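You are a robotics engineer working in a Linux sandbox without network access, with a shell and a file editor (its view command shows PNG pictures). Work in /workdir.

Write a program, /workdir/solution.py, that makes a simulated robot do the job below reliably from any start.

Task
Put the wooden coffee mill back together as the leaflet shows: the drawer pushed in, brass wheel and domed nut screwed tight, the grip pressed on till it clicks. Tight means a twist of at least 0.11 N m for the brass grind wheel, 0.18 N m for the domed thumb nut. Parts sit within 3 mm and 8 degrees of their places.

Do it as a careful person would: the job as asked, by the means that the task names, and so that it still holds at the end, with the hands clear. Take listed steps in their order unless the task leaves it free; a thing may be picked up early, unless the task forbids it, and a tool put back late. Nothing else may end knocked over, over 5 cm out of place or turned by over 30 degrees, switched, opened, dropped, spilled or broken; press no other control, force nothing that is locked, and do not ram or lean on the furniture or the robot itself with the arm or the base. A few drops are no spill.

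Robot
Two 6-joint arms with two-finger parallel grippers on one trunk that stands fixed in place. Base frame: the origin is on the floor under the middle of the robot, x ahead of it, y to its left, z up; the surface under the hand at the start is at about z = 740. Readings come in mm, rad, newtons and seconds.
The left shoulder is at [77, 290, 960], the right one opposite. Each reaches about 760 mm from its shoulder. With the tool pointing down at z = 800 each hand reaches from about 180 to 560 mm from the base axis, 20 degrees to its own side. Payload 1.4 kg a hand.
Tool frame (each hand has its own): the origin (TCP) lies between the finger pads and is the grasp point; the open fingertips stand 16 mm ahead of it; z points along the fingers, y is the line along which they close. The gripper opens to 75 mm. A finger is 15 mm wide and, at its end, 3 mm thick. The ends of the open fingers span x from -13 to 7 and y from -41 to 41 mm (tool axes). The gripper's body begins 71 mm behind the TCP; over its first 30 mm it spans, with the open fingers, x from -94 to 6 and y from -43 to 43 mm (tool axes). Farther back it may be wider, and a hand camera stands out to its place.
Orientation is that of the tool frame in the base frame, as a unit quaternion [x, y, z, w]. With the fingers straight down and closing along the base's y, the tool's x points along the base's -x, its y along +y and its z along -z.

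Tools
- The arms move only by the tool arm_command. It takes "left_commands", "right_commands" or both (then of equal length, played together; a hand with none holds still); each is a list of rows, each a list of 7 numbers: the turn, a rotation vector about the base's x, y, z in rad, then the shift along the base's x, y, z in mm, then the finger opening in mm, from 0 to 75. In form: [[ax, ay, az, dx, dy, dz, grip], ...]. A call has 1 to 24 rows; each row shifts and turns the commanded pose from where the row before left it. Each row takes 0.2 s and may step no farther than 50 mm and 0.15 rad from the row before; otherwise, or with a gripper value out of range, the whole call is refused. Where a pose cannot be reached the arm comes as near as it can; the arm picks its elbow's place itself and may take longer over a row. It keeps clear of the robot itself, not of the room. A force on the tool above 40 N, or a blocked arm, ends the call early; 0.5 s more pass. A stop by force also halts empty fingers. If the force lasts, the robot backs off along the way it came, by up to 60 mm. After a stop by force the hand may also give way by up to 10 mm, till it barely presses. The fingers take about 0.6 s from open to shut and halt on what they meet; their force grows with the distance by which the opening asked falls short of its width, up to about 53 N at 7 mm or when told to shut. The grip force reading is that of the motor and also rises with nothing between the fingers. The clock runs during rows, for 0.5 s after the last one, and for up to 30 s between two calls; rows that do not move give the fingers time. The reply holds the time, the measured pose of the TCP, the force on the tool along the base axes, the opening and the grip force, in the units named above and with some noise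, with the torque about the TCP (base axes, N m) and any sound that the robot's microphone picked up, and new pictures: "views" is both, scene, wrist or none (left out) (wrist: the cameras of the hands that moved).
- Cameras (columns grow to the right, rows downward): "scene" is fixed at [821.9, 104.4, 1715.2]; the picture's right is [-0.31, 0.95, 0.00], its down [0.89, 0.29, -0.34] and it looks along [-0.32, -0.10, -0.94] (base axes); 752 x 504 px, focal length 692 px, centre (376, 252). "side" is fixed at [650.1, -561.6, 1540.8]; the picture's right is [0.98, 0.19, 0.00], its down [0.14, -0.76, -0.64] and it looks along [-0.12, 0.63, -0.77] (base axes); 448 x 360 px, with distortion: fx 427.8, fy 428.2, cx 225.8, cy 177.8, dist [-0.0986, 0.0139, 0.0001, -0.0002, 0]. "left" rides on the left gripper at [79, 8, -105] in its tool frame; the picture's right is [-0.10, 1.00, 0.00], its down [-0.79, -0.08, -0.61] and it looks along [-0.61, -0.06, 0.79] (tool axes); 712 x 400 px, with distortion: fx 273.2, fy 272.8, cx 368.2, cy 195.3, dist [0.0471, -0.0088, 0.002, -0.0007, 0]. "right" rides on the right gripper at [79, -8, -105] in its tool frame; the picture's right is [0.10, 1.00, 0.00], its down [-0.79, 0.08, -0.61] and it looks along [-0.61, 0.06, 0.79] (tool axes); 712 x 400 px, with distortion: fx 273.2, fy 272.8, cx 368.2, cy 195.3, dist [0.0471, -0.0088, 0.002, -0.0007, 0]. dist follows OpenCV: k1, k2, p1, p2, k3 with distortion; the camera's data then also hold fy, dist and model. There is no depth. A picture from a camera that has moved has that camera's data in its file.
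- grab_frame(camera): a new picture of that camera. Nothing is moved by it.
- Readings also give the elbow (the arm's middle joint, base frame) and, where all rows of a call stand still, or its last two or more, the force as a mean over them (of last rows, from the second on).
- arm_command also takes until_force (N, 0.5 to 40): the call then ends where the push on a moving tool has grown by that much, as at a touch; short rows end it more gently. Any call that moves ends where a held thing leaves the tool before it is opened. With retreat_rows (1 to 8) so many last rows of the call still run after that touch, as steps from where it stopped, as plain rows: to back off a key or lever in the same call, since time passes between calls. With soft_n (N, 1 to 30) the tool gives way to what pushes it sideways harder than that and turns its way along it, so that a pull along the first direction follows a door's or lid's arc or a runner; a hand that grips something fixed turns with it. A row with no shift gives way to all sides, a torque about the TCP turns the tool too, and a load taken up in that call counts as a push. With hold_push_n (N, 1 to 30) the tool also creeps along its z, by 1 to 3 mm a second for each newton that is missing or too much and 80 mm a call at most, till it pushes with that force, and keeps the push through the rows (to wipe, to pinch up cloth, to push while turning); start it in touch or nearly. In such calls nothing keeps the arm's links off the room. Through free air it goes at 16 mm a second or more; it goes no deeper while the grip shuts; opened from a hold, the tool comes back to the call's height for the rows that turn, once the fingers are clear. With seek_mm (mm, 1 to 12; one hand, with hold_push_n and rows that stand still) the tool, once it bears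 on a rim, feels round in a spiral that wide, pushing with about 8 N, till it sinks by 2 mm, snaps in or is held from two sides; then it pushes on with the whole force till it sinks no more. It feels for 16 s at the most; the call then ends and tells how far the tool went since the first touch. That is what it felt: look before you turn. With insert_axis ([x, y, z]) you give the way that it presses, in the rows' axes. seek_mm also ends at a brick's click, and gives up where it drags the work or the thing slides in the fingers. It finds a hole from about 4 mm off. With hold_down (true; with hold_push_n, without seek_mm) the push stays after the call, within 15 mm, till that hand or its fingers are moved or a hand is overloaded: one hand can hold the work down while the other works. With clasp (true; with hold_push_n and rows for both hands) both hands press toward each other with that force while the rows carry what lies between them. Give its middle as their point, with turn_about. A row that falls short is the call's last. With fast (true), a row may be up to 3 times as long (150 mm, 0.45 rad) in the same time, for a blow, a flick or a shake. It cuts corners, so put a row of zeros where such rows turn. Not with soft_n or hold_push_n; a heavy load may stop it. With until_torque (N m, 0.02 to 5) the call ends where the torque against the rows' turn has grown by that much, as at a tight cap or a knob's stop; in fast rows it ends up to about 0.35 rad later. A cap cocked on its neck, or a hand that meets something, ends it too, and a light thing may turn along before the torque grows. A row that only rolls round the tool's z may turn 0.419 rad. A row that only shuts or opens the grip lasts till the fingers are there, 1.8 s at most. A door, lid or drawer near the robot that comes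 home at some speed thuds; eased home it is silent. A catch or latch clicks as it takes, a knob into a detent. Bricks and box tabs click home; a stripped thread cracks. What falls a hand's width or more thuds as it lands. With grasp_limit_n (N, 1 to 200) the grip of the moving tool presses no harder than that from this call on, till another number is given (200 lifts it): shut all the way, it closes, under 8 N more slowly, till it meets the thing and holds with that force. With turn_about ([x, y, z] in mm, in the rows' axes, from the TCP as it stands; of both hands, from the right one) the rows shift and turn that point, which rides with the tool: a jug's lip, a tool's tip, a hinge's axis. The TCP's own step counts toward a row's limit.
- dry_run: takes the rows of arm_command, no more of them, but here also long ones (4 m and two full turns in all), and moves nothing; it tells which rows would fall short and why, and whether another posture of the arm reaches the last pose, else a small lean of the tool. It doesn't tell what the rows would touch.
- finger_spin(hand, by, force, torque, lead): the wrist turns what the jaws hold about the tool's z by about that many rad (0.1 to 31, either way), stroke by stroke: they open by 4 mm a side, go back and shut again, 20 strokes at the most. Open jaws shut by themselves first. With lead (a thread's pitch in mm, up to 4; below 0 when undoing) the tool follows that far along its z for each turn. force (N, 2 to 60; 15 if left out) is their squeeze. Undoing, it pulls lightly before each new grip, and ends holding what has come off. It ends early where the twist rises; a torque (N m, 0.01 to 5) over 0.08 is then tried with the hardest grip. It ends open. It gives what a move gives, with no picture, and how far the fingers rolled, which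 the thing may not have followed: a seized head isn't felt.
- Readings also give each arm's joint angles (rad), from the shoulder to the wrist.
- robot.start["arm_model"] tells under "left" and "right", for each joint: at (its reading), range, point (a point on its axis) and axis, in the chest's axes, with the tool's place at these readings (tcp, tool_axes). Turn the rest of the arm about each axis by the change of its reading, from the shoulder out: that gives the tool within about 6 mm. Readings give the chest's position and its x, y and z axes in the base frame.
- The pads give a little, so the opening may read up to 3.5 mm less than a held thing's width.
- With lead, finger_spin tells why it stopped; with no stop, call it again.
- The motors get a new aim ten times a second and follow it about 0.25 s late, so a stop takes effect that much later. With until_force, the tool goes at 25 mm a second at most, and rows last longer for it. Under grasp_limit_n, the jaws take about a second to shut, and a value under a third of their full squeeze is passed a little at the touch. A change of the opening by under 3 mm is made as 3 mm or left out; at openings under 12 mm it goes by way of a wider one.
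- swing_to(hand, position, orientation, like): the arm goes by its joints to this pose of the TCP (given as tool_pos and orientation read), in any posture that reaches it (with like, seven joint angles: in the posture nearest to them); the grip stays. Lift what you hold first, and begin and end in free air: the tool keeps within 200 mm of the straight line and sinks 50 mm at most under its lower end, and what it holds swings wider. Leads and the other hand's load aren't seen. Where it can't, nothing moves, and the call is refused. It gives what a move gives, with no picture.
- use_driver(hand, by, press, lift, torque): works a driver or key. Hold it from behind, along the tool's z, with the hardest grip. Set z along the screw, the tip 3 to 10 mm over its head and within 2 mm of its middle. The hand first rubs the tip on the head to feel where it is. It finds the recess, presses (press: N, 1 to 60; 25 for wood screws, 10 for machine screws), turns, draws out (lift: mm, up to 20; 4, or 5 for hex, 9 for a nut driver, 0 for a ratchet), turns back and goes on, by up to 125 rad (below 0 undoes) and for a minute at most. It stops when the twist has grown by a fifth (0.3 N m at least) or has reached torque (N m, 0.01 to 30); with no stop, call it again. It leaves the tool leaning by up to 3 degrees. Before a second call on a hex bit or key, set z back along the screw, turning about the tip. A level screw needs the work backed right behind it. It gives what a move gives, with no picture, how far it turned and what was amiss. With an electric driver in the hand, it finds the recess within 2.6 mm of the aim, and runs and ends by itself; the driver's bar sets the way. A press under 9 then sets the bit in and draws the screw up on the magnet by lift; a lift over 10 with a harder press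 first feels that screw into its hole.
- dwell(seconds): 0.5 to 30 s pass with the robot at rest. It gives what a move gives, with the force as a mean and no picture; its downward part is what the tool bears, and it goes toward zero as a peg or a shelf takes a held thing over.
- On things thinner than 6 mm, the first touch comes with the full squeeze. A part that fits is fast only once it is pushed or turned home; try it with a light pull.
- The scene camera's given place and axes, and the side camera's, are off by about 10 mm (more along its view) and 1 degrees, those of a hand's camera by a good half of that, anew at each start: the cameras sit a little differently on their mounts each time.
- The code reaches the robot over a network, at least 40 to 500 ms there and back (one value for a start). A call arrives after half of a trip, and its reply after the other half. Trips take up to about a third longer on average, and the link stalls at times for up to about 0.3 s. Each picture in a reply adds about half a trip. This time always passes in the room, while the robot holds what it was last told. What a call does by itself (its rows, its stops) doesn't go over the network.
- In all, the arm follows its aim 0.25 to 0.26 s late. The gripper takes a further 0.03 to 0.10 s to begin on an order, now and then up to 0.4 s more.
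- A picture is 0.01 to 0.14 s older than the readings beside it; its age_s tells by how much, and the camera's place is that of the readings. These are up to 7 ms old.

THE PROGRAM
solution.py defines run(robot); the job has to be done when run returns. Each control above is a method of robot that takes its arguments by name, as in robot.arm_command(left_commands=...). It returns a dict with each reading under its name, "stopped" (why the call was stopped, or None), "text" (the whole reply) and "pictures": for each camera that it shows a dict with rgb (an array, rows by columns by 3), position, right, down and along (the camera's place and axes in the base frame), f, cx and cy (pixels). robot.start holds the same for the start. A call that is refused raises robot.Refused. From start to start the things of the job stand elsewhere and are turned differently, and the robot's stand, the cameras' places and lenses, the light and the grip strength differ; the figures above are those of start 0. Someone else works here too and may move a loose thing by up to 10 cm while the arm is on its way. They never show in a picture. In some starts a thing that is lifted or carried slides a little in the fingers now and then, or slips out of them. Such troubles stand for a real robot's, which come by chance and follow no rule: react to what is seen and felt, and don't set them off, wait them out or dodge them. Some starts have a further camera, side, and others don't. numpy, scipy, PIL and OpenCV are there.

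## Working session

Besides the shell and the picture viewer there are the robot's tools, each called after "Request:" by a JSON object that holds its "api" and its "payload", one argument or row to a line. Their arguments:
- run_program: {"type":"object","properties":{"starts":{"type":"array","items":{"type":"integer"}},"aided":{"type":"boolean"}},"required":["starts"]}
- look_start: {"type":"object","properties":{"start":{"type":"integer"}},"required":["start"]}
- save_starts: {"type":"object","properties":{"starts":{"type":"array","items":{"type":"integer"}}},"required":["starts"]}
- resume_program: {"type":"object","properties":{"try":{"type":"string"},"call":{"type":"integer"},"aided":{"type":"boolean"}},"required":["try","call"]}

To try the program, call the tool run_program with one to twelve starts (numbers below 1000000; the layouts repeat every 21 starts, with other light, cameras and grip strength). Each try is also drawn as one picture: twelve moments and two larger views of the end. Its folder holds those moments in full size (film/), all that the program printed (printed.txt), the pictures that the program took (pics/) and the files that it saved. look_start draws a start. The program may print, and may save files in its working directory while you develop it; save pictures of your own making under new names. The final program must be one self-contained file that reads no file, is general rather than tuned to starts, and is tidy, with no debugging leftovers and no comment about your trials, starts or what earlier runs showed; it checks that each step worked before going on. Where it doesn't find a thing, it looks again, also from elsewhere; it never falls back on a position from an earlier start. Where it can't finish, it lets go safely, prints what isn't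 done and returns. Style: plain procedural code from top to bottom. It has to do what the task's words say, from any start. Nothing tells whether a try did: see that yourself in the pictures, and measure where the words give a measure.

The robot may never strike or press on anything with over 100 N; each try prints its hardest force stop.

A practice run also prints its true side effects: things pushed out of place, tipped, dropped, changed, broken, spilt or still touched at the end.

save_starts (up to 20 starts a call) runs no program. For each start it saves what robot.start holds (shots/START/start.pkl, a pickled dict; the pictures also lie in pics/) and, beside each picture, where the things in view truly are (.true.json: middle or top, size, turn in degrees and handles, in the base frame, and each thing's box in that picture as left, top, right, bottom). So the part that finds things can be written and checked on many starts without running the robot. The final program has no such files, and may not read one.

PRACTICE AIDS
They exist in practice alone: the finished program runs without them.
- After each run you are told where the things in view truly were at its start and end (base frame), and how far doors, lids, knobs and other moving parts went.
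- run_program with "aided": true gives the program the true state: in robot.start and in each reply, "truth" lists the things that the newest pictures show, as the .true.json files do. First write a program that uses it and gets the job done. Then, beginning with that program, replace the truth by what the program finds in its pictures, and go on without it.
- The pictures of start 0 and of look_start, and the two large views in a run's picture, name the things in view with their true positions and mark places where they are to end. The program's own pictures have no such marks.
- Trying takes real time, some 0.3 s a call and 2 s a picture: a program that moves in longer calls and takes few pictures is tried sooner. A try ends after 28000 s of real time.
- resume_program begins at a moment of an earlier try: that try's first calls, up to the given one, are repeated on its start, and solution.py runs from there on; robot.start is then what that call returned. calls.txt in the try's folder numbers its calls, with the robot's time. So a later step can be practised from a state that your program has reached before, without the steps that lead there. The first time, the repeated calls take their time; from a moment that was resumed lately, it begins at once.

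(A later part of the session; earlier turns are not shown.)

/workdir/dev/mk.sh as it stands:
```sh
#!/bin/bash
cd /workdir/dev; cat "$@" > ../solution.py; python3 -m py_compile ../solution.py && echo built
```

```bash
cd /workdir/dev; cat p/9_act.py
```

```text
# ---------------------------------------------------------------- taking and putting down

def refit(views, spreads, reaches=REACHES, least=LEAST_SHARE):
    """Updates the poses of some things from pictures, if enough of each outline is found; returns whether it was."""
    poses, quality, _ = fit(views, {name: WORLD[name] for name in spreads}, spreads, reaches)
    if min(share for share, _ in quality.values()) < least:
        return False
    for name, pose in poses.items():
        note_pose(name, pose)
    return True


def confirm(views, name):
    """Makes sure by pictures that a thing rests on the table, within a finger's width of where it should."""
    known = resting(name, WORLD[name])
    turns = np.zeros(1) if spins_freely(name, known) else np.arange(-21, 22, 3) * DEGREE
    searched, _ = best_place(views, name, swung(known, apply(known, middle_of(name)), turns), grid(10.5, 1.5))
    (stayed, (stayed_share, _)), (moved, (moved_share, _)) = (
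        [result[name] for result in fit(views, {name: pose}, {name: NEARBY}, REACHES)[:2]] for pose in (known, searched))
    pose, share = (moved, moved_share) if moved_share > stayed_share + 0.12 else (stayed, stayed_share)
    if share < (LEAST_SHARE if name == MILL else FAIR_SHARE if lean_of(known) > 0.3 else GOOD_SHARE):
        if name != MILL:
            forget(name)
        raise Trouble(f"the {name} is not where it was")
    note_seen(views, name, pose)


def look_at(hand, name):
    """Confirms a part below the hand, from higher up if something hides it."""
    views = [look(hand)]
    if len(seen_edges(views[0], name, WORLD[name], WORLD)) < 0.6 * len(seen_edges(views[0], name, WORLD[name], {})):
        low = tool_now(hand)
        glide(hand, shifted(low, 50 * UP), rest=2)
        views.append(look(hand))
        glide(hand, low)
    confirm(views, name)


def width_for(name, tool):
    return RIM_WIDTH if name == DRAWER and -tool[2, 2] < np.cos(STEEPEST) else WIDTH[name]


def shut_on(hand, name, width):
    send(hand, [], 0, rest=2, grasp_limit_n=200)
    if not max(width - 6, 3) < gap_of(hand) < width + 2 + 35 * abs(tool_now(hand)[2, 1]):
        raise Trouble(f"the fingers have missed the {name}")


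def take(hand, name, tool, width, back=UP):
    """Picks a part off the table, after a close look at it; the hand comes to it from some way back."""
    hold = np.linalg.inv(tool) @ WORLD[name]
    travel(hand, shifted(tool, 40 * back), opening=width + 14, rest=2)
    look_at(hand, name)
    tool = WORLD[name] @ np.linalg.inv(hold)
    if room_for(hand, tool, hand_balls(width + 14), solids_but(name)) < -3.5:
        raise Trouble(f"the {name} cannot be taken that way")
    glide(hand, shifted(tool, 4 * back), 10)
    glide(hand, tool, 3)
    if not settle(hand, tool, 1.0, 1.0, 4) and np.linalg.norm(step_between(tool_now(hand), tool)[:3]) > 4:
        raise Trouble(f"the fingers do not get down to the {name}")
    shut_on(hand, name, width)
    ARM[hand].update(load=(name, np.linalg.inv(tool_now(hand)) @ WORLD[name]), held=min(gap_of(hand), width), origin=WORLD[name])
    glide(hand, shifted(tool, 40 * UP), 12)


def let_go(hand, away):
    """Opens the fingers and draws them away from what they held."""
    ARM[hand]["load"] = None
    send(hand, [], max(gap_of(hand), ARM[hand]["held"]) + 12)
    glide(hand, shifted(tool_now(hand), away), 14)


def put_down(hand, pose):
    """Puts the held part on the table."""
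    name = ARM[hand]["load"][0]
    travel(hand, tool_for(hand, shifted(pose, 40 * UP)), 20)
    glide(hand, tool_for(hand, shifted(pose, 7 * UP)), 8)
    glide(hand, tool_for(hand, shifted(pose, -1.5 * UP)), 3)
    let_go(hand, 40 * (UP if name == DRAWER else -tool_now(hand)[:3, 2]))
    look_at(hand, name)


def is_handy(name):
    """Whether a part stands so that it can be taken in the usual way and, once the drawer is in, be set on."""
    if DRAWER in MOUNTED:
        return can_take(name) and grasp_for_seat(name)[0] > 0
    return can_take(name, MILL, SPINDLE)


def clear_round(name):
    """Moves the nearest other part away from one that no hand can take."""
    middle = apply(WORLD[name], middle_of(name))
    gaps = {other: distance_to(solids_of(other, WORLD[other]), middle) for other in loose_things() if other != name}
    near = [other for other in sorted(gaps, key=gaps.get) if gaps[other] < 110 and is_handy(other)]
    if not near:
        raise Trouble(f"no hand can take the {name} as it lies")
    move_aside(near[0], np.r_[middle, 130][None])


def stand_up(name):
    """Brings a part that has fallen over, or lies out of reach, to stand at a handy place."""
    for _ in range(7):
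        if is_handy(name):
            return
        move = plan_regrasp(name) or plan_fetch(name)
        if move:
            hand, tool, width, pose = move
            take(hand, name, tool, width, -tool[:3, 2])
            put_down(hand, pose)
            park(hand)
        else:
            clear_round(name)
    raise Trouble(f"the {name} does not come to stand")


def move_aside(name, needed):
    stand_up(name)
    hand, tool, pose = free_spot(name, needed)
    take(hand, name, tool, width_for(name, tool))
    put_down(hand, pose)
    park(hand)


def mill_is_at(goal):
    move = step_between(WORLD[MILL], goal)
    return np.hypot(*move[:2]) < 6 and abs(move[5]) < 3 * DEGREE


def shift_mill(goal):
    """Takes the mill by its collar and slides it to a new pose, so gently that the drawer is not shaken out."""
    choices, flat, solids = [], PITCHES > 46 * DEGREE, solids_but(MILL, *MOUNTED)
    tools = np.array([grasp_pose(MILL, pose, HEADINGS[flat], PITCHES[flat]) for pose in (WORLD[MILL], goal)])
    for hand in SIDE:
        room = np.min([room_for(hand, shifted(tools, lift * UP), hand_balls(72), solids, False) for lift in (0, 30)], axis=(0, 1))
        bends = (link_joints(hand, tools)[..., 4:] ** 2).sum((0, 2))
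        merit = np.minimum(room, 25) - 8 * bends + 75 * tools[0, :, 2, 0] - 1000 * (room < 3)
        choices.append((merit.max(), hand, tools[0, merit.argmax()]))
    merit, hand, tool = max(choices, key=lambda choice: choice[0])
    if merit < -500:
        raise Trouble("no hand can slide the mill")
    hold = np.linalg.inv(tool) @ WORLD[MILL]
    travel(hand, shifted(tool, 25 * UP - 45 * level(heading_of(tool))), opening=75, rest=2)
    confirm([look(hand)], MILL)
    tool = WORLD[MILL] @ np.linalg.inv(hold)
    glide(hand, shifted(tool, 12 * UP))
    glide(hand, tool, 3)
    settle(hand, tool, 1.0, 0.8, 4)
    shut_on(hand, MILL, WIDTH[MILL])
    for _ in range(3):
        hold = np.linalg.inv(tool_now(hand)) @ WORLD[MILL]
        if mill_is_at(goal) or room_for(hand, goal @ np.linalg.inv(hold), hand_balls(72), solids) < 3:
            break
        move = step_between(WORLD[MILL], goal) * [1, 1, 0, 0, 0, 55]
        drag = move / np.linalg.norm(move) * [5, 5, 0, 0, 0, 0.33]
        follow(hand, between(tool_now(hand), goal @ np.linalg.inv(hold)), 1.5, push=drag + np.r_[4 * UP, 0, 0, 0])
        glide(hand, tool_now(hand), rest=2)
        note_pose(MILL, tool_now(hand) @ hold)
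        confirm([look(hand)], MILL)
    glide(hand, shifted(tool_now(hand), 12 * UP), 5, opening=75)
    glide(hand, shifted(tool_now(hand), 18 * UP - 45 * level(heading_of(tool_now(hand)))), rest=2)
    confirm([look(hand)], MILL)
    park(hand)


# ---------------------------------------------------------------- the drawer

def drawn_out():
    return (np.linalg.inv(WORLD[DRAWER]) @ drawer_pose(WORLD[MILL], 0))[1, 3]


def inspect_drawer():
    """Finds from the side and from above where the mill is, and the drawer in the fingers; returns whether it did."""
    views = [look("right"), {**look("scene"), "slack": SCENE_SLACK / 6}]
    if not refit(views, {MILL: NEARBY, DRAWER: IN_HAND}):
        return False
    ARM["right"]["load"] = DRAWER, np.linalg.inv(tool_now("right")) @ WORLD[DRAWER]
    return True


def insert_drawer():
    """Takes the drawer with the right hand, rests its back on the mill's foot and slides it half way in."""
    pitches = PITCHES[PITCHES[:, 0] < STEEPEST, 0]
    tools = np.array([grasp_pose(DRAWER, drawer_pose(WORLD[MILL], out, lift), 0, pitches) for out, lift in DRAWER_WAY])
    room = room_for("right", tools, hand_balls(WIDTH[DRAWER] + 12), solids_but(DRAWER), False).min(0)
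    ease = np.minimum(ease_of("right", DRAWER, WORLD[DRAWER])[:len(pitches), 0], 100 + 3 * np.minimum(room, 12) - 1000 * (room < 0))
    if ease.max() < 0:
        raise Trouble("there is no room to put the drawer in")
    take("right", DRAWER, grasp_pose(DRAWER, WORLD[DRAWER], 0, pitches[ease.argmax()]), WIDTH[DRAWER])
    travel("right", tool_for("right", drawer_pose(WORLD[MILL], 98, 35)), 20)
    # The wrist yields so that a push swings the drawer's back outward: it finds the slot best from the near side.
    for aside in (-1, -2.5, -4, 0.5):
        glide("right", tool_for("right", drawer_pose(WORLD[MILL], 98, 12)), 6, rest=2)
        if not inspect_drawer():
            raise Trouble("the drawer and its slot are not seen")
        slot = WORLD[MILL] @ upright([aside, 0, 0])
        settle("right", tool_for("right", drawer_pose(slot, 91, 6)), 1.5, 2.0, 2)
        settle("right", tool_for("right", drawer_pose(slot, 89, 2)), 0.8, 1.2, 4)
        for out in (78, 62, 46):
            glide("right", tool_for("right", drawer_pose(slot if out > 70 else WORLD[MILL], out, 2)), 4)
            if drawn_out() > out + 7:
                break
        if inspect_drawer() and drawn_out() < 54:
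            let_go("right", 32 * UP)
            MOUNTED.append(DRAWER)
            return
        glide("right", tool_for("right", drawer_pose(WORLD[MILL], 96, 3)), 6)
    raise Trouble("the drawer does not go into its slot")


def measure_drawer(view, farthest):
    """Finds in a picture how far the drawer stands out of the mill."""
    confirm([view], MILL)
    drawer, _ = best_place([view], DRAWER, [drawer_pose(WORLD[MILL], 0)], np.arange(0, farthest, 0.5)[:, None] * -WORLD[MILL][:3, 1])
    level_spread = np.r_[2.5, 2.5, 0.1, 1e-3, 1e-3, 0.02]
    poses = fit([view], {MILL: WORLD[MILL], DRAWER: drawer}, {MILL: level_spread, DRAWER: level_spread}, (4, 3, 2, 1.5, 1.2, 1))[0]
    WORLD[DRAWER] = drawer_pose(WORLD[MILL], (np.linalg.inv(poses[DRAWER]) @ drawer_pose(poses[MILL], 0))[1, 3])


def push_drawer_home():
    """Pushes the knob with the back of a finger till the drawer is flush."""
    for beyond in (8, 13, 18):
        room, tool = knob_push(WORLD[MILL], solids_but(DRAWER))
        if room < -3:
            raise Trouble("there is no room to push the drawer home")
        outward = -WORLD[MILL][:3, 1]
        start = shifted(tool, (drawn_out() + 9) * outward)
        travel("right", shifted(start, 30 * UP), opening=0, grasp_limit_n=10)
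        glide("right", start, 6)
        settle("right", start, 1.5, 2.0, 3)
        glide("right", shifted(tool, -beyond * outward), 4)
        glide("right", shifted(tool, 14 * outward), 6)
        glide("right", shifted(tool, 14 * outward + 30 * UP), 10, rest=2)
        measure_drawer(look("right"), 55)
        if drawn_out() < FLUSH:
            return
    raise Trouble("the drawer does not go home")


# ---------------------------------------------------------------- setting parts on

def both_views(hand):
    """Pictures of both hand cameras, in the frame of this hand."""
    return [look(hand), {**look(OTHER[hand]), "slack": 3 * POSE_SLACK}]


def likeliest(views, name, starts, spread):
    """Fits a thing from where it should be and from further starts, and takes the pose that the pictures bear out best."""
    known, choices = WORLD[name], []
    for start in [known, *starts]:
        poses, quality, _ = fit(views, {name: start}, {name: spread}, (3, 2, 1.5, 1.2))
        choices.append((quality[name][0] - 0.012 * np.linalg.norm(step_between(known, poses[name])[:3]), poses[name]))
    WORLD[name] = max(choices, key=lambda choice: choice[0])[1]


def likely_holds(views, name):
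    """Poses of a held part that the pictures suggest. The jaws keep it near their middle, but it may have slid along them."""
    ahead = upright(np.zeros(3), heading_of(views[0]["tool"]))
    ways = WORLD[name] @ upright(np.zeros(3), np.arange(-6, 7, 3) * DEGREE if name == CRANK else np.zeros(1))
    cells = [apply(ahead, grid(1, 1, np.arange(-9, 5, 1.5)) + [along, aside, 0])
             for along in range(-9, 10, 3) for aside in (-1.5, 1.5)]
    return [pose for pose, _ in sorted((best_place(views, name, ways, cell) for cell in cells), key=lambda start: -start[1])[:9]]


def aligned_on_mill(views):
    """Finds the mill in the pictures of both hands; returns their views, held fast where they agree on it."""
    starts, fits = (WORLD[MILL], best_place(views[:1], MILL, [WORLD[MILL]], grid(6, 1.5))[0]), []
    for start in starts:
        poses, quality, cameras = fit(views, {MILL: start}, {MILL: NEARBY}, REACHES[:3] + REACHES)
        fits.append((quality[MILL][0], poses[MILL], cameras))
    share, pose, cameras = max(fits, key=lambda result: result[0])
    if share < LEAST_SHARE:
        raise Trouble("the mill is not where it was")
    note_pose(MILL, pose)
    return [placed_view({**view, "slack": POSE_SLACK / 10}, camera) for view, camera in zip(views, cameras)]


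def inspect_hold(hand):
    """Finds, with both hand cameras, how the held part sits in the fingers and where its seat is."""
    name = ARM[hand]["load"][0]
    views, axle = aligned_on_mill(both_views(hand)), axle_for(name)
    likeliest(views, name, likely_holds(views, name), IN_HAND)
    if not refit(views, {name: IN_HAND}, (2, 1.5, 1.2), FAIR_SHARE):
        raise Trouble(f"the {name} is not seen in the fingers")
    ARM[hand]["load"] = name, np.linalg.inv(tool_now(hand)) @ WORLD[name]
    if height_of(name) > tip_for(name):
        likeliest(views, axle, shifted(WORLD[axle], grid(2.4, 1.2)[::2]), NEARBY * [1, 1, 0.3, 1, 1, 1])


def feel_in(hand, name, turn, radius):
    """Moves a part that has caught on an edge round in a circle, with a light push."""
    tool, share = tool_for(hand, seat_pose(name, height_of(name) - 8, turn)), np.linspace(0, 1, 40)
    widths = radius * np.minimum(1, 5 * np.minimum(share, 1 - share))
    follow(hand, shifted(tool, widths[:, None] * level(3 * np.pi * share)), 2.5)


def lower(hand, name, turn):
    """Lets the held part down over the spindle or the pin, as far as it goes; returns whether it is set on."""
    tip, floor = tip_for(name), SET_ON[name]
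    heights = np.r_[tip + 1.5, np.arange(tip - 6, floor, -10), floor - 2]
    for height in heights[heights < height_of(name)]:
        glide(hand, tool_for(hand, seat_pose(name, height, turn)), 4)
        for radius in (2.5, 4, 5.5):
            if height_of(name) > height + 4.5:
                feel_in(hand, name, turn, radius)
        if height_of(name) > height + 4.5 or off_axis(name) > 4.5:
            return False
    return height_of(name) < floor + 3


def lift_off(hand, name, over):
    """Lifts the held part straight up, till it is over the tip of the spindle or the pin."""
    glide(hand, shifted(tool_now(hand), max(tip_for(name) + over - height_of(name), 1) * UP), 6)


def set_on(hand, name, turn):
    """Carries the held part to the mill and sets it on, with the other hand's camera watching."""
    tip = tip_for(name)
    travel(hand, tool_for(hand, seat_pose(name, tip + 28, turn)), 20)
    glide(hand, tool_for(hand, seat_pose(name, tip + 13, turn)), 6)
    watch(OTHER[hand], seat_pose(name, tip - 15)[:3, 3], tip - 15 - HOME[name], heading_of(tool_now(hand)))
    for _ in range(5):
        inspect_hold(hand)
        if off_axis(name) > 7:
            lift_off(hand, name, 8)
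        if height_of(name) > tip + 1:
            settle(hand, tool_for(hand, seat_pose(name, tip + 7, turn)), 1.0, 2.0, 3)
        if lower(hand, name, turn):
            return
        glide(hand, shifted(tool_now(hand), 9 * UP), 4)
    raise Trouble(f"the {name} does not go on")


def rise_from(hand, name):
    """Lets go of a part on the mill, lifts the fingers over the spindle and looks how the part sits."""
    let_go(hand, max(WORLD[MILL][2, 3] + 205 - apply(tool_now(hand), CORNER)[2], 28) * UP)
    find_seated(both_views(hand), name)


def find_seated(views, name, least=LEAST_SHARE):
    """Finds how high a part sits on the spindle or the pin, and how it is turned."""
    refit(views, {MILL: NEARBY})
    pose = seat_pose(name, HOME[name], turn_of(name))
    if name == CRANK:
        pose = best_turn(views, CRANK, pose if NUT in MOUNTED else pose @ CRANK_DROOP)
    highest = max(height_of(name), SET_ON[name]) + 4
    WORLD[name] = best_place(views, name, [pose], np.arange(-2, highest - HOME[name])[:, None] * UP)[0]
    if not refit(views, {MILL: NEARBY, name: np.r_[0.7, 0.7, 2, DEGREE, DEGREE, 3 * DEGREE]}, (4, 3, 2, 1.5, 1.2), least):
        forget(name)
        raise Trouble(f"the {name} is not seen on the mill")
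    note_seen(views, name, WORLD[name])


def leave_on(hand, name, turn):
    """Lets go of a part that is set on; takes it again if it has caught on an edge or, not being round, points the wrong way."""
    MOUNTED.append(name)
    for tries_left in (2, 1, 0):
        tool = tool_now(hand)
        rise_from(hand, name)
        miss, caught = wrapped(turn - turn_of(name)) * (name not in ROUND), height_of(name) > SET_ON[name] + CAUGHT
        if not tries_left or not caught and abs(miss) < 2.2 * DEGREE:
            return
        glide(hand, shifted(tool, 6 * UP), 10)
        glide(hand, tool, 3)
        settle(hand, tool, 2.0, 2.0, 3)
        shut_on(hand, name, WIDTH[name])
        ARM[hand]["load"] = name, np.linalg.inv(tool_now(hand)) @ WORLD[name]
        tool = swung(tool_now(hand), WORLD[SPINDLE][:3, 3], miss)
        glide(hand, tool, 3)
        settle(hand, tool, 2.0, 3.0, 2)
        if caught:
            lower(hand, name, turn_of(name))


def look_at_seat(name):
    """Looks from two sides whether a part is on the mill, and how it sits there."""
    for hand in SIDE:
        watch(hand, seat_pose(name, HOME[name] + 25)[:3, 3], 25, 45 * DEGREE * SIDE[hand])
    WORLD.setdefault(name, seat_pose(name, tip_for(name)))
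    if name not in MOUNTED:
        MOUNTED.append(name)
    find_seated(both_views("right"), name, 0.5)
    for hand in SIDE:
        park(hand)


# ---------------------------------------------------------------- screwing and pressing

def stroke(name, headings, pitch):
    """Tool poses round a part on the spindle, from one heading in the room to another."""
    return grasp_pose(name, seat_pose(name, height_of(name) + 1), np.linspace(*headings, 30) - yaw_of(WORLD[MILL]), pitch)


def widest_stroke(name):
    """The hand that best turns a part on the spindle, its pitch and the two headings between which it does."""
    seat, choices = seat_pose(name, HOME[name] + 1), []
    for hand in SIDE:
        cramped = range_left(hand, link_joints(hand, grasp_pose(name, seat, HEADINGS, PITCHES))) < 0.15
        easy = ease_of(hand, name, seat, (0, 12, 45)) - 1000 * cramped
        for steps in range(8, 22):
            span = np.min([np.roll(easy, step, axis=1) for step in range(steps + 1)], axis=0) - 100 * abs(PITCHES - 0.6) + 4 * steps
            row, column = np.unravel_index(span.argmax(), span.shape)
            first = wrapped(HEADINGS[row, column] + yaw_of(WORLD[MILL]))
            choices.append((span.max(), hand, PITCHES[row, column], first, first - steps * HEADINGS[0, 1]))
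    if max(choices)[0] < 0:
        raise Trouble(f"no hand has room to turn the {name}")
    return max(choices)[1:]


def twist(hand, name):
    """Turns the gripped part slowly with the hardest grip; returns whether its twist stopped the hand."""
    shut_on(hand, name, WIDTH[name])
    aims = [swung(ARM[hand]["aim"], WORLD[SPINDLE][:3, 3], -step * DEGREE) for step in range(1, 21)]
    return "torque" in str(send(hand, aims, until_torque=TWIST[name]))


def start_thread(hand):
    """Gives the held part its first turn on the thread, with a light push."""
    park(OTHER[hand])
    turning = np.array([swung(tool_now(hand), WORLD[SPINDLE][:3, 3], angle) for angle in np.linspace(0, -65 * DEGREE, 20)])
    follow(hand, turning, push=np.r_[-2 * UP, 0, 0, 0])
    ARM[hand]["load"] = None


def screw_down(name):
    """Runs a part down its thread with a grip that slips, and tightens it till it has stopped the hand twice in a row."""
    hand, pitch, first, last = widest_stroke(name)
    park(OTHER[hand])
    travel(hand, shifted(stroke(name, (first, last), pitch)[15], 42 * UP), opening=WIDTH[name] + 12, rest=2)
    find_seated([look(hand)], name)
    glide(hand, stroke(name, (first, last), pitch)[15], 8)
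    stops = 0
    for _ in range(60):
        follow(hand, stroke(name, (heading_of(tool_now(hand)), first), pitch), opening=WIDTH[name] + 12)
        near = height_of(name) < HOME[name] + 1.5
        # Fingers that slide far round a tight part climb off it.
        end = max(first - (20 if stops else 40) * DEGREE, last + 22 * DEGREE) if near else last
        follow(hand, stroke(name, (first, end), pitch), opening=0, grasp_limit_n=9)
        if gap_of(hand) < WIDTH[name] - 6:
            raise Trouble(f"the fingers have slid off the {name}")
        stops = stops + 1 if near and twist(hand, name) else 0
        if stops == 2:
            break
        WORLD[name] = seat_pose(name, max(height_of(name) - THREAD_PITCH[name] * (first - end) / (2 * np.pi), HOME[name]))
    rise_from(hand, name)
    if stops < 2:
        raise Trouble(f"the {name} does not get tight")
    if name == NUT:
        find_seated(both_views(hand) + [look("scene")], CRANK, 0)


def press_grip():
    """Presses on the grip with shut fingers, harder and harder, till it clicks."""
    top = WORLD[GRIP][:3, 3] * [1, 1, 0] + (WORLD[MILL][2, 3] + HOME[GRIP] + GRIP_HEIGHT + 2) * UP
    tools, choices = tool_pose(top, HEADINGS, PITCHES - 15 * DEGREE) @ upright(-CORNER), []
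    for hand in SIDE:
        links, pressing = link_joints(hand, tools), aims_for(hand, tools, np.r_[-30 * UP, 0, 0, 0])
        room = room_for(hand, tools, hand_balls(0), solids_but(GRIP), False)
        left = np.minimum(range_left(hand, links), np.minimum(pressing - JOINT_LOW, JOINT_HIGH - pressing).min(-1))
        merit = np.minimum(room, 15) + 100 * np.minimum(left, 0.25) - 40 * PITCHES - 30 * links[..., 4] ** 2 - 1000 * (room < 3)
        choices.append((merit.max(), hand, tools[np.unravel_index(merit.argmax(), merit.shape)]))
    _, hand, tool = max(choices, key=lambda choice: choice[0])
    park(OTHER[hand])
    travel(hand, shifted(tool, 25 * UP), opening=0, grasp_limit_n=10)
    glide(hand, shifted(tool, 5 * UP), 5)
    settle(hand, shifted(tool, 4 * UP), 0.8, 1.5, 3)
    glide(hand, tool, 3)
    LINK["heard"] = ""
    for force in (4, 9, 13, 16, 18, 20, 22, 24, 0):
        if not (force and clicked()):
            aims = np.linspace(unchain(hand, ARM[hand]["aim"]), aims_for(hand, tool, np.r_[-force * UP, 0, 0, 0]), 12)
            send(hand, paced(hand, aims, 6 if force else 15), rest=2)
    glide(hand, shifted(tool, 25 * UP), rest=2)
    if not clicked():
        raise Trouble("the grip does not click")
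    find_seated(both_views(hand), GRIP)


def clicked():
    return "snap" in LINK["heard"] or "click" in LINK["heard"]
```

```bash
cd /workdir/dev; ./mk.sh p/*.py h.py e22.py; cat e22.py; cat p/7_find.py; sed -n 1,140p p/6_handle.py
```

```text
built
real_run=run
def run(robot):
    robot=Proxy(robot); done=restore(robot); DEV['aided']=bool(DEV['truth']); instrument()
    if done is None: begin(robot)
    def cal():
        attempt(survey); LINK['first']=WORLD[MILL]
        if DEV['aided']:
            LINK['robot'].grab_frame(camera='scene'); T=true_world(); G=WORLD[MILL]@np.linalg.inv(T[MILL])
            log('survey errors',np.array([np.linalg.norm((WORLD[n]-G@T[n])[:2,3]) if n in WORLD and n in T else -1 for n in PARTS]))
    steps=[('drawer',lambda:fit_drawer(LINK['first']),())]+[(n.replace(' ','_'),fit_part,(n,)) for n in PARTS[1:]]
    names=[s[0] for s in steps]; name='cal'
    try:
        if done is None: cal(); checkpoint('cal')
        for name,f,a in steps[names.index(done)+1 if done in names else 0:]:
            attempt(f,*a); checkpoint(name)
        withdraw(); print('DONE',DEV['calls'])
    except Exception: print('FAILED in',name,DEV['calls'],traceback.format_exc()[-300:])
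    import resource; log('rss',resource.getrusage(0).ru_maxrss//1000,'cpu',time.process_time())
# ---------------------------------------------------------------- finding things

# Per thing, in logarithms of its colour over the table's: how bright it is, its red over green and its green over blue.
COLOUR = {MILL: (-1.12, 0.04, -0.03), DRAWER: (-0.58, 0.28, 0.35), CONE: (-0.44, 0, 0), BURR: (-1.33, 0, 0), SLEEVE: (0, 0, 0),
          HOPPER: (-1.4, -0.53, 0.07), WHEEL: (-0.5, 0.23, 0.95), LOCK: (-0.65, 0.9, 0.05), CRANK: (-1.22, 0.02, -0.05),
          NUT: (-0.34, 0, -0.03), GRIP: (-0.23, 0.2, 0.34)}
LEAST_MERIT = 0.15
EASIEST_FIRST = [HOPPER, DRAWER, BURR, CRANK, WHEEL, LOCK, GRIP, CONE, NUT, SLEEVE]


def table_spots(step):
    spots = grid(420, step) + [580, 0, TABLE]
    return spots[abs(spots[:, 0] - 580) < 290]


def likeness_map(view, name, mask):
    """Per pixel, how well the picture has a thing's colour."""
    spots = grid(200, 10) + [600, 0, TABLE]
    colours, clear = (next(sampled(view, image, spots, np.zeros((1, 3))))[0] for image in (view["image"], mask))
    ratio = np.log((view["image"] + np.float32(6)) / (np.median(colours[clear > 0] if clear.any() else colours, axis=0) + 6))
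    tint = ratio @ [[1 / 3, 1, 0], [1 / 3, -1, 1], [1 / 3, 0, -1]]
    spread = np.r_[0.45, 0.09 + 0.35 * np.abs(COLOUR[name][1:])]
    return (np.exp(-0.5 * (((tint - COLOUR[name]) / spread) ** 2).sum(2)) * mask).astype(np.float32)


def turns_of(name, pose):
    """The turns about the vertical in which to look for a thing. The mill faces away from the robot, as the leaflet does."""
    if name == MILL:
        return yaw_of(WORLD.get(MILL, upright(np.zeros(3), np.pi / 2))) + np.arange(-44, 46, 4) * DEGREE
    if spins_freely(name, pose):
        return np.zeros(1)
    return np.arange(0, 360, 6 if name in (DRAWER, CRANK) else 12) * DEGREE


def sightings(view, name, down=-UP, count=4):
    """Poses on the table at which a picture shows something like a thing with some side down, and how well it does; the best first."""
    mask = view["free"].copy()
    for other, pose in WORLD.items():
        if other != name and (name != MILL or other not in MOUNTED):
            blot(mask, view, apply(pose, SHAPES[other]["points"][::3]), 1)
    likeness, surface = likeness_map(view, name, mask), surface_of(name)
    rest = shifted(resting(name, upright(-middle_of(name)), down), -TABLE * UP)
    spots = table_spots(4 if name == MILL else 2.5)
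    near = sampled(view, cv2.GaussianBlur(likeness, (0, 0), 4), apply(rest, middle_of(name))[None], spots)
    spots = spots[np.concatenate(list(near))[:, 0] > (0.3 if name == MILL else 0.12)]
    view = {**view, "slope": slope_map(view, mask), "free": np.ones_like(mask), "fingers": {}}
    tiles = np.rint(spots[:, :2] / 140) @ [1, 99]
    scores, yaws = np.zeros(len(spots)), np.zeros(len(spots))
    for tile in np.unique(tiles):
        inside = np.where(tiles == tile)[0]
        centre = spots[inside].mean(0)
        for yaw in turns_of(name, rest):
            pose, shifts = upright(centre, yaw) @ rest, spots[inside] - centre
            edges, length = edge_score(view, name, pose, shifts, {})
            colour = np.concatenate([part.mean(1) for part in sampled(view, likeness, apply(pose, surface), shifts)])
            score = edges / (length + 5) * np.sqrt(colour)
            yaws[inside[score > scores[inside]]] = yaw
            scores[inside] = np.maximum(scores[inside], score)
    found = []
    while len(found) < count and scores.max(initial=0) > 0:
        best = scores.argmax()
        found.append((scores[best], upright(spots[best], yaws[best]) @ rest))
        scores[np.linalg.norm(spots - spots[best], axis=1) < 22] = 0
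    return found


def find_leaflet(view):
    """The leaflet stands between the robot and the work, and faces the work."""
    shifts = grid(120, 4)
    return best_place([view], LEAFLET, upright([275, 0, TABLE], np.arange(66, 115, 2) * DEGREE), shifts[abs(shifts[:, 0]) < 55])[0]


def checked(name, pose, views, span=4):
    """Makes a sighting exact in some pictures; returns how much of the outline lies on edges, and the pose."""
    ways = [pose] if spins_freely(name, pose) or name == MILL else [pose, swung(pose, apply(pose, middle_of(name)), np.pi)]
    pose, _ = best_place(views, name, ways, grid(span, 1.5))
    poses, quality, _ = fit(views, {name: pose}, {name: STANDING}, (4, 3, 2, 1.5, 1.2, 1))
    share, length = quality[name]
    return share * length / (length + 10), best_turn(views[:3], SPOKES, poses[name], 90) if name == HOPPER else poses[name]


def candidates(name, overviews, closeups, downs=(-UP,), span=4):
    """Where a thing may be: its sightings in some pictures, checked in further ones. Each has a merit, a share of edges and a pose."""
    found = []
    for score, pose, view in sorted(((*seen, view) for view in overviews for down in downs for seen in sightings(view, name, down)),
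                                    key=lambda seen: -seen[0])[:12]:
        if score > LEAST_MERIT:
            others = sorted((other for other in closeups if other is not view),
                            key=lambda other: -len(seen_edges(other, name, pose, WORLD)))
            share, pose = checked(name, pose, [view] + others[:8], span)
            found.append((score * share, share, pose))
    return sorted((choice for choice in found if choice[0] > LEAST_MERIT), key=lambda choice: -choice[0])


def examine(name, pose):
    """Looks closely, from two sides, whether a part lies about where it was sighted and on which side; returns whether it does."""
    middle, views = apply(pose, middle_of(name)), []
    hand, WORLD[name] = "left" if middle[1] > 0 else "right", pose
    for across in (45 * DEGREE, -45 * DEGREE):
        watch(hand, middle, 0, across, 45 * DEGREE)
        views.append(look(hand))
    park(hand)
    del WORLD[name]
    choices = [checked(name, pose, views)] + [choice[1:] for choice in candidates(name, views, views, downs_of(name))[:3]]
    share, pose = max(choices, key=lambda choice: choice[0])
    if share > GOOD_SHARE:
        WORLD[name] = pose
    return name in WORLD


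def overlook(hand):
    """Pictures of the table from above, from several places."""
    views = []
    for x, y, heading in ((470, 330, -40), (470, 260, 0), (400, 120, 0), (420, 170, -70)):
        tool = tool_pose([x, y * SIDE[hand], 1010], heading * SIDE[hand] * DEGREE, 24 * DEGREE)
        if room_for(hand, tool, hand_balls(75), solids_but()) > 20:
            travel(hand, tool, opening=75, rest=2)
            views.append(look(hand))
    park(hand)
    return views


def review():
    """With both arms parked, looks whether the things are still where they were, and finds those that are not."""
    scene = look("scene")
    WORLD[SPINDLE] = WORLD[MILL]
    lost = [name for name in EASIEST_FIRST if name not in WORLD]
    for name in [MILL] + loose_things():
        note_pose(name, resting(name, WORLD[name]))
        poses, quality, _ = fit([scene], {name: WORLD[name]}, {name: STANDING * [0.3, 0.3, 1, 1, 1, 0.3]}, (3, 2, 1.5, 1.2))
        if quality[name][0] > GOOD_SHARE:
            note_pose(name, poses[name])
        elif quality[name][1] > 15:
            lost.append(name)
            if name != MILL:
                forget(name)
    closeups = [view for hand in SIDE for view in overlook(hand)] if lost else []
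    if MILL in lost:
        for _, _, pose in candidates(MILL, [scene], closeups)[:1]:
            note_pose(MILL, pose)
    for name in (name for name in EASIEST_FIRST if name in lost):
        places = [pose for overviews in ([scene], closeups)
                  for _, _, pose in candidates(name, overviews, closeups, downs_of(name))[:2]]
        if not any(examine(name, pose) for pose in places):
            print(f"The {name} is not seen on the table.")


# ---------------------------------------------------------------- choosing grasps

CORNER = np.array([5.0, 0.0, 15.0])  # the lowest point of leaning fingers, in the tool's axes
# Per thing: where that corner takes it, and its width there. The mill is taken by its collar, the drawer by front and knob.
GRASP = {MILL: 86.5 * UP, DRAWER: np.array([2, -14.6, 17.5]), CONE: 15.5 * UP, BURR: 8 * UP, SLEEVE: 7 * UP, HOPPER: 41 * UP,
         WHEEL: 3 * UP, LOCK: 2 * UP, CRANK: 8.5 * UP, NUT: 3 * UP, GRIP: 19 * UP}
WIDTH = {MILL: 57, DRAWER: 29, CONE: 18, BURR: 44, SLEEVE: 16, HOPPER: 20, WHEEL: 31, LOCK: 24, CRANK: 22, NUT: 26, GRIP: 29}
RIM, RIM_WIDTH, STEEPEST = np.array([-13, -3.65, 28]), 7.3, 56 * DEGREE  # fingers that lean farther take the drawer by its front's rim
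# Per part: where it can be pinched however it lies, how wide it is there, and the turns that set the jaws' line there.
ACROSS, ENDWISE = np.outer(np.arange(0, 360, 30) * DEGREE, UP), np.outer([90, -90], [DEGREE, 0, 0])
PINCHES = {DRAWER: [((0, 20, 16), 52, ACROSS[3::6]), ((0, -14.6, 20.5), 29, ACROSS[::6]), ((0, 40, 16.3), 33, ENDWISE)],
           HOPPER: [(8 * UP, 52, ACROSS), (45 * UP, 20, ACROSS)],
           CONE: [(21 * UP, 18, ACROSS), (3 * UP, 30, ACROSS), (13 * UP, 26, ENDWISE)],
           CRANK: [(12.5 * UP, 22, ACROSS), (5 * UP, 22, ACROSS[::6]), (8 * UP, 16, ENDWISE),
                   (THROW + 4 * UP, 18, ACROSS), (THROW / 2 + 4 * UP, 13, ACROSS[::6])],
           **{name: [(height * UP, WIDTH[name], ACROSS), (length / 2 * UP, length, ENDWISE)] for name, height, length in
              ((BURR, 10, 20), (SLEEVE, 12, 22), (WHEEL, 7, 12), (LOCK, 5, 8), (NUT, 8, 21.5), (GRIP, 26, 37))}}
PAD_POINTS = ((2, 12), (-6, 12), (-2, 8), (-4, 2))  # x and z in the tool's axes
DRAWER_WAY = ((94, 0), (70, 0), (46, 0), (94, 35), (46, 32))  # how far out and how high the held drawer comes
FLUSH = 1.8  # a drawer that stands out by less is home
# Per part: how high its foot stands on the mill when it is just set on, and when it is home.
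SET_ON = {CONE: 85.0, BURR: 85.0, SLEEVE: 111.0, HOPPER: 91.0, WHEEL: 151.0, LOCK: 153.4, CRANK: 161.5, NUT: 183.0, GRIP: 173.0}
HOME = {**SET_ON, WHEEL: 141.0, NUT: 177.0, GRIP: 169.0}
CAUGHT = 4.0  # a part that is seen so much too high has caught on an edge
SPINDLE_TOP, PIN_TOP, GRIP_HEIGHT = 190.0, 183.5, 37.2
THREAD_PITCH = {WHEEL: 1.5, NUT: 1.0}
TWIST = {WHEEL: 0.2, NUT: 0.28}  # N m
HEADINGS, PITCHES = np.meshgrid(np.arange(0, 360, 5) * DEGREE, np.arange(25, 62, 3) * DEGREE)
STANDING = np.r_[8, 8, 0.3, 1e-3, 1e-3, 0.1]
NEARBY = np.r_[2.5, 2.5, 1.5, 1e-3, 1e-3, 0.04]
IN_HAND = np.r_[3, 3, 3, np.full(3, 3 * DEGREE)]
REACHES = (6, 5, 4, 3, 2, 1.5, 1.2)
LEAST_SHARE, FAIR_SHARE, GOOD_SHARE = 0.28, 0.45, 0.56  # of an outline, that has to lie on edges
CRANK_DROOP = pose_of(spin([0, 3.5 * DEGREE, 0]))  # till the nut holds it level
CRANK_LEAD = 4.5 * DEGREE  # the nut drags the crank round by about so much


def note_pose(name, pose):
    """Notes where a thing is; what is mounted goes along with the mill."""
    for rider in MOUNTED * (name == MILL):
        WORLD[rider] = pose @ np.linalg.inv(WORLD[MILL]) @ WORLD[rider]
    WORLD[name] = pose


def forget(name):
    WORLD.pop(name, None)
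    if name in MOUNTED:
        MOUNTED.remove(name)


def note_seen(views, name, pose):
    """Notes where pictures from above show a thing; the hopper's spokes alone tell how it is turned."""
    note_pose(name, best_turn(views[:3], SPOKES, pose) if name == HOPPER else pose)


def axle_for(name):
    return PIN if name == GRIP else SPINDLE


def turn_of(name):
    return yaw_of(np.linalg.inv(WORLD[MILL]) @ WORLD[name])


def seat_pose(name, height, turn=0.0):
    """A part's pose at some height over its seat, turned from the way the mill stands."""
    x, y = WORLD.get(axle_for(name), WORLD[MILL] @ upright(THROW))[:2, 3]
    return upright([x, y, WORLD[MILL][2, 3] + height], yaw_of(WORLD[MILL]) + turn)


def drawer_pose(mill, out, lift=0.0):
    """The drawer's pose when it is drawn out of a mill by so much."""
    return mill @ upright([0, -44.5 - out, 14 + lift])


def height_of(name):
    return WORLD[name][2, 3] - WORLD[MILL][2, 3]


def off_axis(name):
    return np.linalg.norm((WORLD[name] - seat_pose(name, 0))[:2, 3])


def tip_for(name):
    return PIN_TOP if name == GRIP else SPINDLE_TOP


def heading_of(tool):
    return np.arctan2(-tool[0, 1], tool[1, 1])


def grasp_pose(name, pose, heading, pitch):
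    """The tool's pose for taking a part that stands at this pose, with the heading counted from the part's own."""
    point = np.where(np.expand_dims(pitch, -1) > STEEPEST, RIM, GRASP[name]) if name == DRAWER else GRASP[name]
    tool = tool_pose(apply(pose, point), yaw_of(pose) + heading, pitch) @ upright(-CORNER)
    if name in (MILL, DRAWER):
        return tool
    # Steep pads lie mostly ahead of their corner, flat ones behind it; a round part belongs in their middle.
    return shifted(tool, np.expand_dims(-5 / np.tan(2 * pitch), -1) * level(yaw_of(pose) + heading))


def tool_for(hand, pose):
    """The tool's pose that puts the held part at this pose."""
    return pose @ np.linalg.inv(ARM[hand]["load"][1])


def ease_of(hand, name, pose, lifts=(0, 40), but=()):
    """For each pitch and heading, how well the hand holds a thing at this pose and at some heights above it.

    It is about 140 with room all round, 100 with next to none, and below 0 where it cannot be done.
    """
    suits = {MILL: PITCHES > 46 * DEGREE, DRAWER: HEADINGS == 0, HOPPER: abs(np.sin(HEADINGS)) < 0.55}.get(name, PITCHES > 0)
    tools = grasp_pose(name, pose, HEADINGS[suits], PITCHES[suits])
    balls, solids = hand_balls(WIDTH[name] + 14), solids_but(name, *but)
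    room = np.min([room_for(hand, shifted(tools, lift * UP), balls, solids, False) for lift in lifts], axis=0)
    links = link_joints(hand, tools)
    ease = np.full(HEADINGS.shape, -1000.0)
    ease[suits] = (92 + 4 * np.minimum(room, 2) + 3 * np.minimum(room, 6) + np.minimum(room, 20) - 900 * (room < -2.5)
                   + 0.03 * SIDE[hand] * pose[1, 3] - 8 * (links[:, 4] ** 2 + links[:, 5] ** 2) - 60 * (PITCHES[suits] - 0.72) ** 2)
    return ease - 30 * np.sin(HEADINGS) ** 2 * (name == HOPPER)


def can_take(name, *but):
    """Whether a part stands so that a hand can take it in the usual way, were it not for some other things."""
    return lean_of(WORLD[name]) < 0.3 and max(ease_of(hand, name, WORLD[name], but=but).max() for hand in SIDE) > 0


def choose_grasp(name, placing, turns):
    """The best way to take a thing and put it where each hand has the given ease, turned by one of some steps of heading.

    Returns how good it is, the hand, its pose for taking the thing, and the turn.
    """
    choices = []
    for hand in placing:
        taking = ease_of(hand, name, WORLD[name])
        ease = np.array([np.minimum(taking, goal) + 0.2 * np.maximum(taking, goal) for goal in
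                         (np.roll(placing[hand], -turn, axis=1) for turn in turns)]) / 1.2
        turn, row, column = np.unravel_index(ease.argmax(), ease.shape)
        tool = grasp_pose(name, WORLD[name], HEADINGS[row, column], PITCHES[row, column])
        choices.append((ease.max(), hand, tool, HEADINGS[0, turns[turn]]))
    return max(choices, key=lambda choice: choice[0])
```

Request:
{"api": "run_program", "payload": {
  "starts": [44,46],
  "aided": true
}}

```text
start 44: the program ran to its end; ended at 1774 s after 684 calls; force stops 0; side effects: none; picture: runs/058_start44/film.png
truly, at the start (base frame, mm): table mill box middle [452.0, -7.0, 835.0], turned 80.0 degrees; cone burr middle [516.0, -126.0, 753.0], turned 66.0 degrees; ring burr middle [414.0, -128.0, 750.0], turned 80.0 degrees; white sleeve middle [632.0, -144.0, 751.0], turned 119.0 degrees; green hopper middle [426.0, -232.0, 764.0], turned 107.0 degrees; red lock ring middle [406.0, 151.0, 744.0], turned 77.0 degrees; black crank middle [574.0, 118.0, 751.0], turned 98.0 degrees; grounds tray middle [717.0, -169.0, 759.0], turned 12.0 degrees; brass grind wheel middle [474.0, 122.0, 746.0], turned 94.0 degrees; domed thumb nut middle [661.0, -20.0, 751.0], turned 79.0 degrees; wooden crank grip middle [496.0, 192.0, 759.0], turned 55.0 degrees; leaflet middle [261.0, -620.0, 873.0], turned 90.0 degrees; leaflet middle [261.0, -10.0, 873.0], turned 90.0 degrees; blue clock rim middle [490.0, -415.0, 749.0], turned 90.0 degrees; tide clock case middle [515.0, -620.0, 760.0], turned 90.0 degrees; clock cell middle [644.0, -485.0, 755.0], turned 90.0 degrees
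truly, at the end (base frame, mm): table mill box middle [451.0, -10.0, 835.0], turned 74.0 degrees; cone burr middle [450.0, -10.0, 838.0], turned 81.0 degrees; ring burr middle [450.0, -10.0, 835.0], turned 60.0 degrees; white sleeve middle [450.0, -10.0, 862.0], turned 144.0 degrees; green hopper middle [450.0, -10.0, 855.0], turned -105.0 degrees; red lock ring middle [450.0, -10.0, 897.0], turned 80.0 degrees; black crank middle [459.0, 27.0, 912.0], turned 76.0 degrees; grounds tray middle [470.0, -16.0, 773.0], turned 74.0 degrees; brass grind wheel middle [451.0, -10.0, 887.0], turned 125.0 degrees; domed thumb nut middle [451.0, -10.0, 928.0], turned 108.0 degrees; wooden crank grip middle [469.0, 66.0, 927.0], turned 40.0 degrees; blue clock rim middle [490.0, -415.0, 749.0], turned 90.0 degrees; leaflet middle [261.0, -620.0, 873.0], turned 90.0 degrees; red clock hand middle [633.0, -393.0, 746.0], turned 160.0 degrees; tide clock case middle [515.0, -620.0, 760.0], turned 90.0 degrees; clock cell middle [644.0, -485.0, 755.0], turned 90.0 degrees
Trying again, as the drawer is not where it was.
   [451] STOP stopped in row 8 (left hand): the held thing left the tool; the commanded pose is now the measured one
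Trying again, as the lock ring slipped out of the fingers.
DONE 684

start 46: the program ran to its end; ended at 1537 s after 788 calls; force stops 0; side effects: none; picture: runs/058_start46/film.png
truly, at the start (base frame, mm): table mill box middle [464.0, 9.0, 835.0], turned 95.0 degrees; cone burr middle [641.0, 3.0, 753.0], turned 61.0 degrees; ring burr middle [456.0, -99.0, 750.0], turned 87.0 degrees; white sleeve middle [534.0, -237.0, 751.0], turned 67.0 degrees; green hopper middle [452.0, -217.0, 764.0], turned 91.0 degrees; red lock ring middle [482.0, 209.0, 744.0], turned 79.0 degrees; black crank middle [538.0, 175.0, 751.0], turned 91.0 degrees; grounds tray middle [707.0, -144.0, 759.0], turned 22.0 degrees; brass grind wheel middle [452.0, 121.0, 746.0], turned 123.0 degrees; domed thumb nut middle [607.0, 90.0, 751.0], turned 126.0 degrees; wooden crank grip middle [724.0, 163.0, 759.0], turned 91.0 degrees; leaflet middle [261.0, -620.0, 873.0], turned 90.0 degrees; leaflet middle [267.0, -3.0, 873.0], turned 90.0 degrees; blue clock rim middle [490.0, -415.0, 749.0], turned 90.0 degrees; tide clock case middle [515.0, -620.0, 760.0], turned 90.0 degrees; clock cell middle [644.0, -485.0, 755.0], turned 90.0 degrees
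truly, at the end (base frame, mm): table mill box middle [463.0, 5.0, 835.0], turned 95.0 degrees; cone burr middle [463.0, 5.0, 838.0], turned 33.0 degrees; ring burr middle [463.0, 5.0, 835.0], turned 78.0 degrees; white sleeve middle [463.0, 5.0, 862.0], turned 118.0 degrees; green hopper middle [462.0, 5.0, 855.0], turned 95.0 degrees; red lock ring middle [490.0, 164.0, 744.0], turned 82.0 degrees; black crank middle [538.0, 175.0, 751.0], turned 91.0 degrees; grounds tray middle [483.0, 6.0, 773.0], turned 95.0 degrees; brass grind wheel middle [463.0, 5.0, 887.0], turned 153.0 degrees; domed thumb nut middle [607.0, 90.0, 751.0], turned 126.0 degrees; wooden crank grip middle [724.0, 163.0, 759.0], turned 91.0 degrees; leaflet middle [267.0, -1.0, 873.0], turned 90.0 degrees; blue clock rim middle [490.0, -415.0, 749.0], turned 90.0 degrees; leaflet middle [261.0, -620.0, 873.0], turned 90.0 degrees; red clock hand middle [633.0, -393.0, 746.0], turned 160.0 degrees; tide clock case middle [515.0, -620.0, 760.0], turned 90.0 degrees
   [211] STOP stopped in row 8 (right hand): the held thing left the tool; the commanded pose is now the measured one
Trying again, as the ring burr slipped out of the fingers.
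Trying again, as the lock ring does not go on.
Trying again, as the lock ring does not go on.
Trying again, as the lock ring does not go on.
Trying again, as the lock ring does not go on.
Trying again, as the lock ring does not go on.
FAILED in lock_ring 788 take(hand, name, tool, WIDTH[name])
    ~~~~^^^^^^^^^^^^^^^^^^^^^^^^^^^^^^^
  File "solution.py", line 2318, in g
    r=f(*a,**k)
  File "solution.py", line 1716, in take
    raise Trouble(f"the fingers do not get down to the {name}")
<run_path>.Trouble: the fingers do not get down to the lock ring
```

```bash
cd /workdir/dev; cat lg.py; grep -n "CK\|Trying" ../runs/058_start46/log.txt | head -40; ls ../runs/058_start46 ../runs/058_start46/pics | head -30
```

```text
import sys,re,glob
# lg.py run start from to [f]  (f: with fit lines)
d=glob.glob('/workdir/runs/%03d_start%s'%(int(sys.argv[1]),sys.argv[2]))[0]; a,b=int(sys.argv[3]),int(sys.argv[4]); mode=sys.argv[5] if len(sys.argv)>5 else ''
if 't' in mode:
    for l in open(d+'/trace.txt'):
        if a<=int(l.split()[0])<=b: print(re.sub(r' +',' ',l.rstrip())[:190])
else:
  for l in open(d+'/log.txt'):
    m=re.match(r'\[(\d+)\]',l)
    if m and a<=int(m[1])<=b and ('f' in mode or ' fit ' not in l) and 'withdraw None' not in l and not ('twist False' in l): print(re.sub(r' +',' ',l.rstrip()).replace('mill box','mill')[:210])
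48:[80] CK cal call 80 t 166.8 cpu 34
104:[162] CK drawer call 162 t 321.3 cpu 60
132:[202] CK cone_burr call 202 t 394.6 cpu 62
149:[211] PRINT Trying again, as the ring burr slipped out of the fingers.
209:[275] CK ring_burr call 275 t 545.3 cpu 80
238:[319] CK sleeve call 319 t 627.2 cpu 83
263:[355] CK hopper call 355 t 691.6 cpu 87
298:[453] CK brass_wheel call 453 t 1017.1 cpu 92
348:[507] PRINT Trying again, as the lock ring does not go on.
399:[571] PRINT Trying again, as the lock ring does not go on.
451:[636] PRINT Trying again, as the lock ring does not go on.
505:[702] PRINT Trying again, as the lock ring does not go on.
557:[769] PRINT Trying again, as the lock ring does not go on.
../runs/058_start46:
calls.txt
ck_brass_wheel.pkl
ck_cal.pkl
ck_cone_burr.pkl
ck_drawer.pkl
ck_hopper.pkl
ck_ring_burr.pkl
ck_sleeve.pkl
film
film.png
fit_083_box.pkl
fit_090_box.pkl
fit_093_box.pkl
fit_097_drawer.pkl
fit_106_box.pkl
fit_116_box.pkl
fit_121_box.pkl
fit_132_box.pkl
fit_142_box.pkl
fit_147_box.pkl
fit_154_box.pkl
fit_157_box.pkl
fit_160_box.pkl
fit_166_burr.pkl
fit_180_box.pkl
fit_180_burr.pkl
fit_200_box.pkl
fit_207_burr.pkl
fit_236_burr.pkl
```

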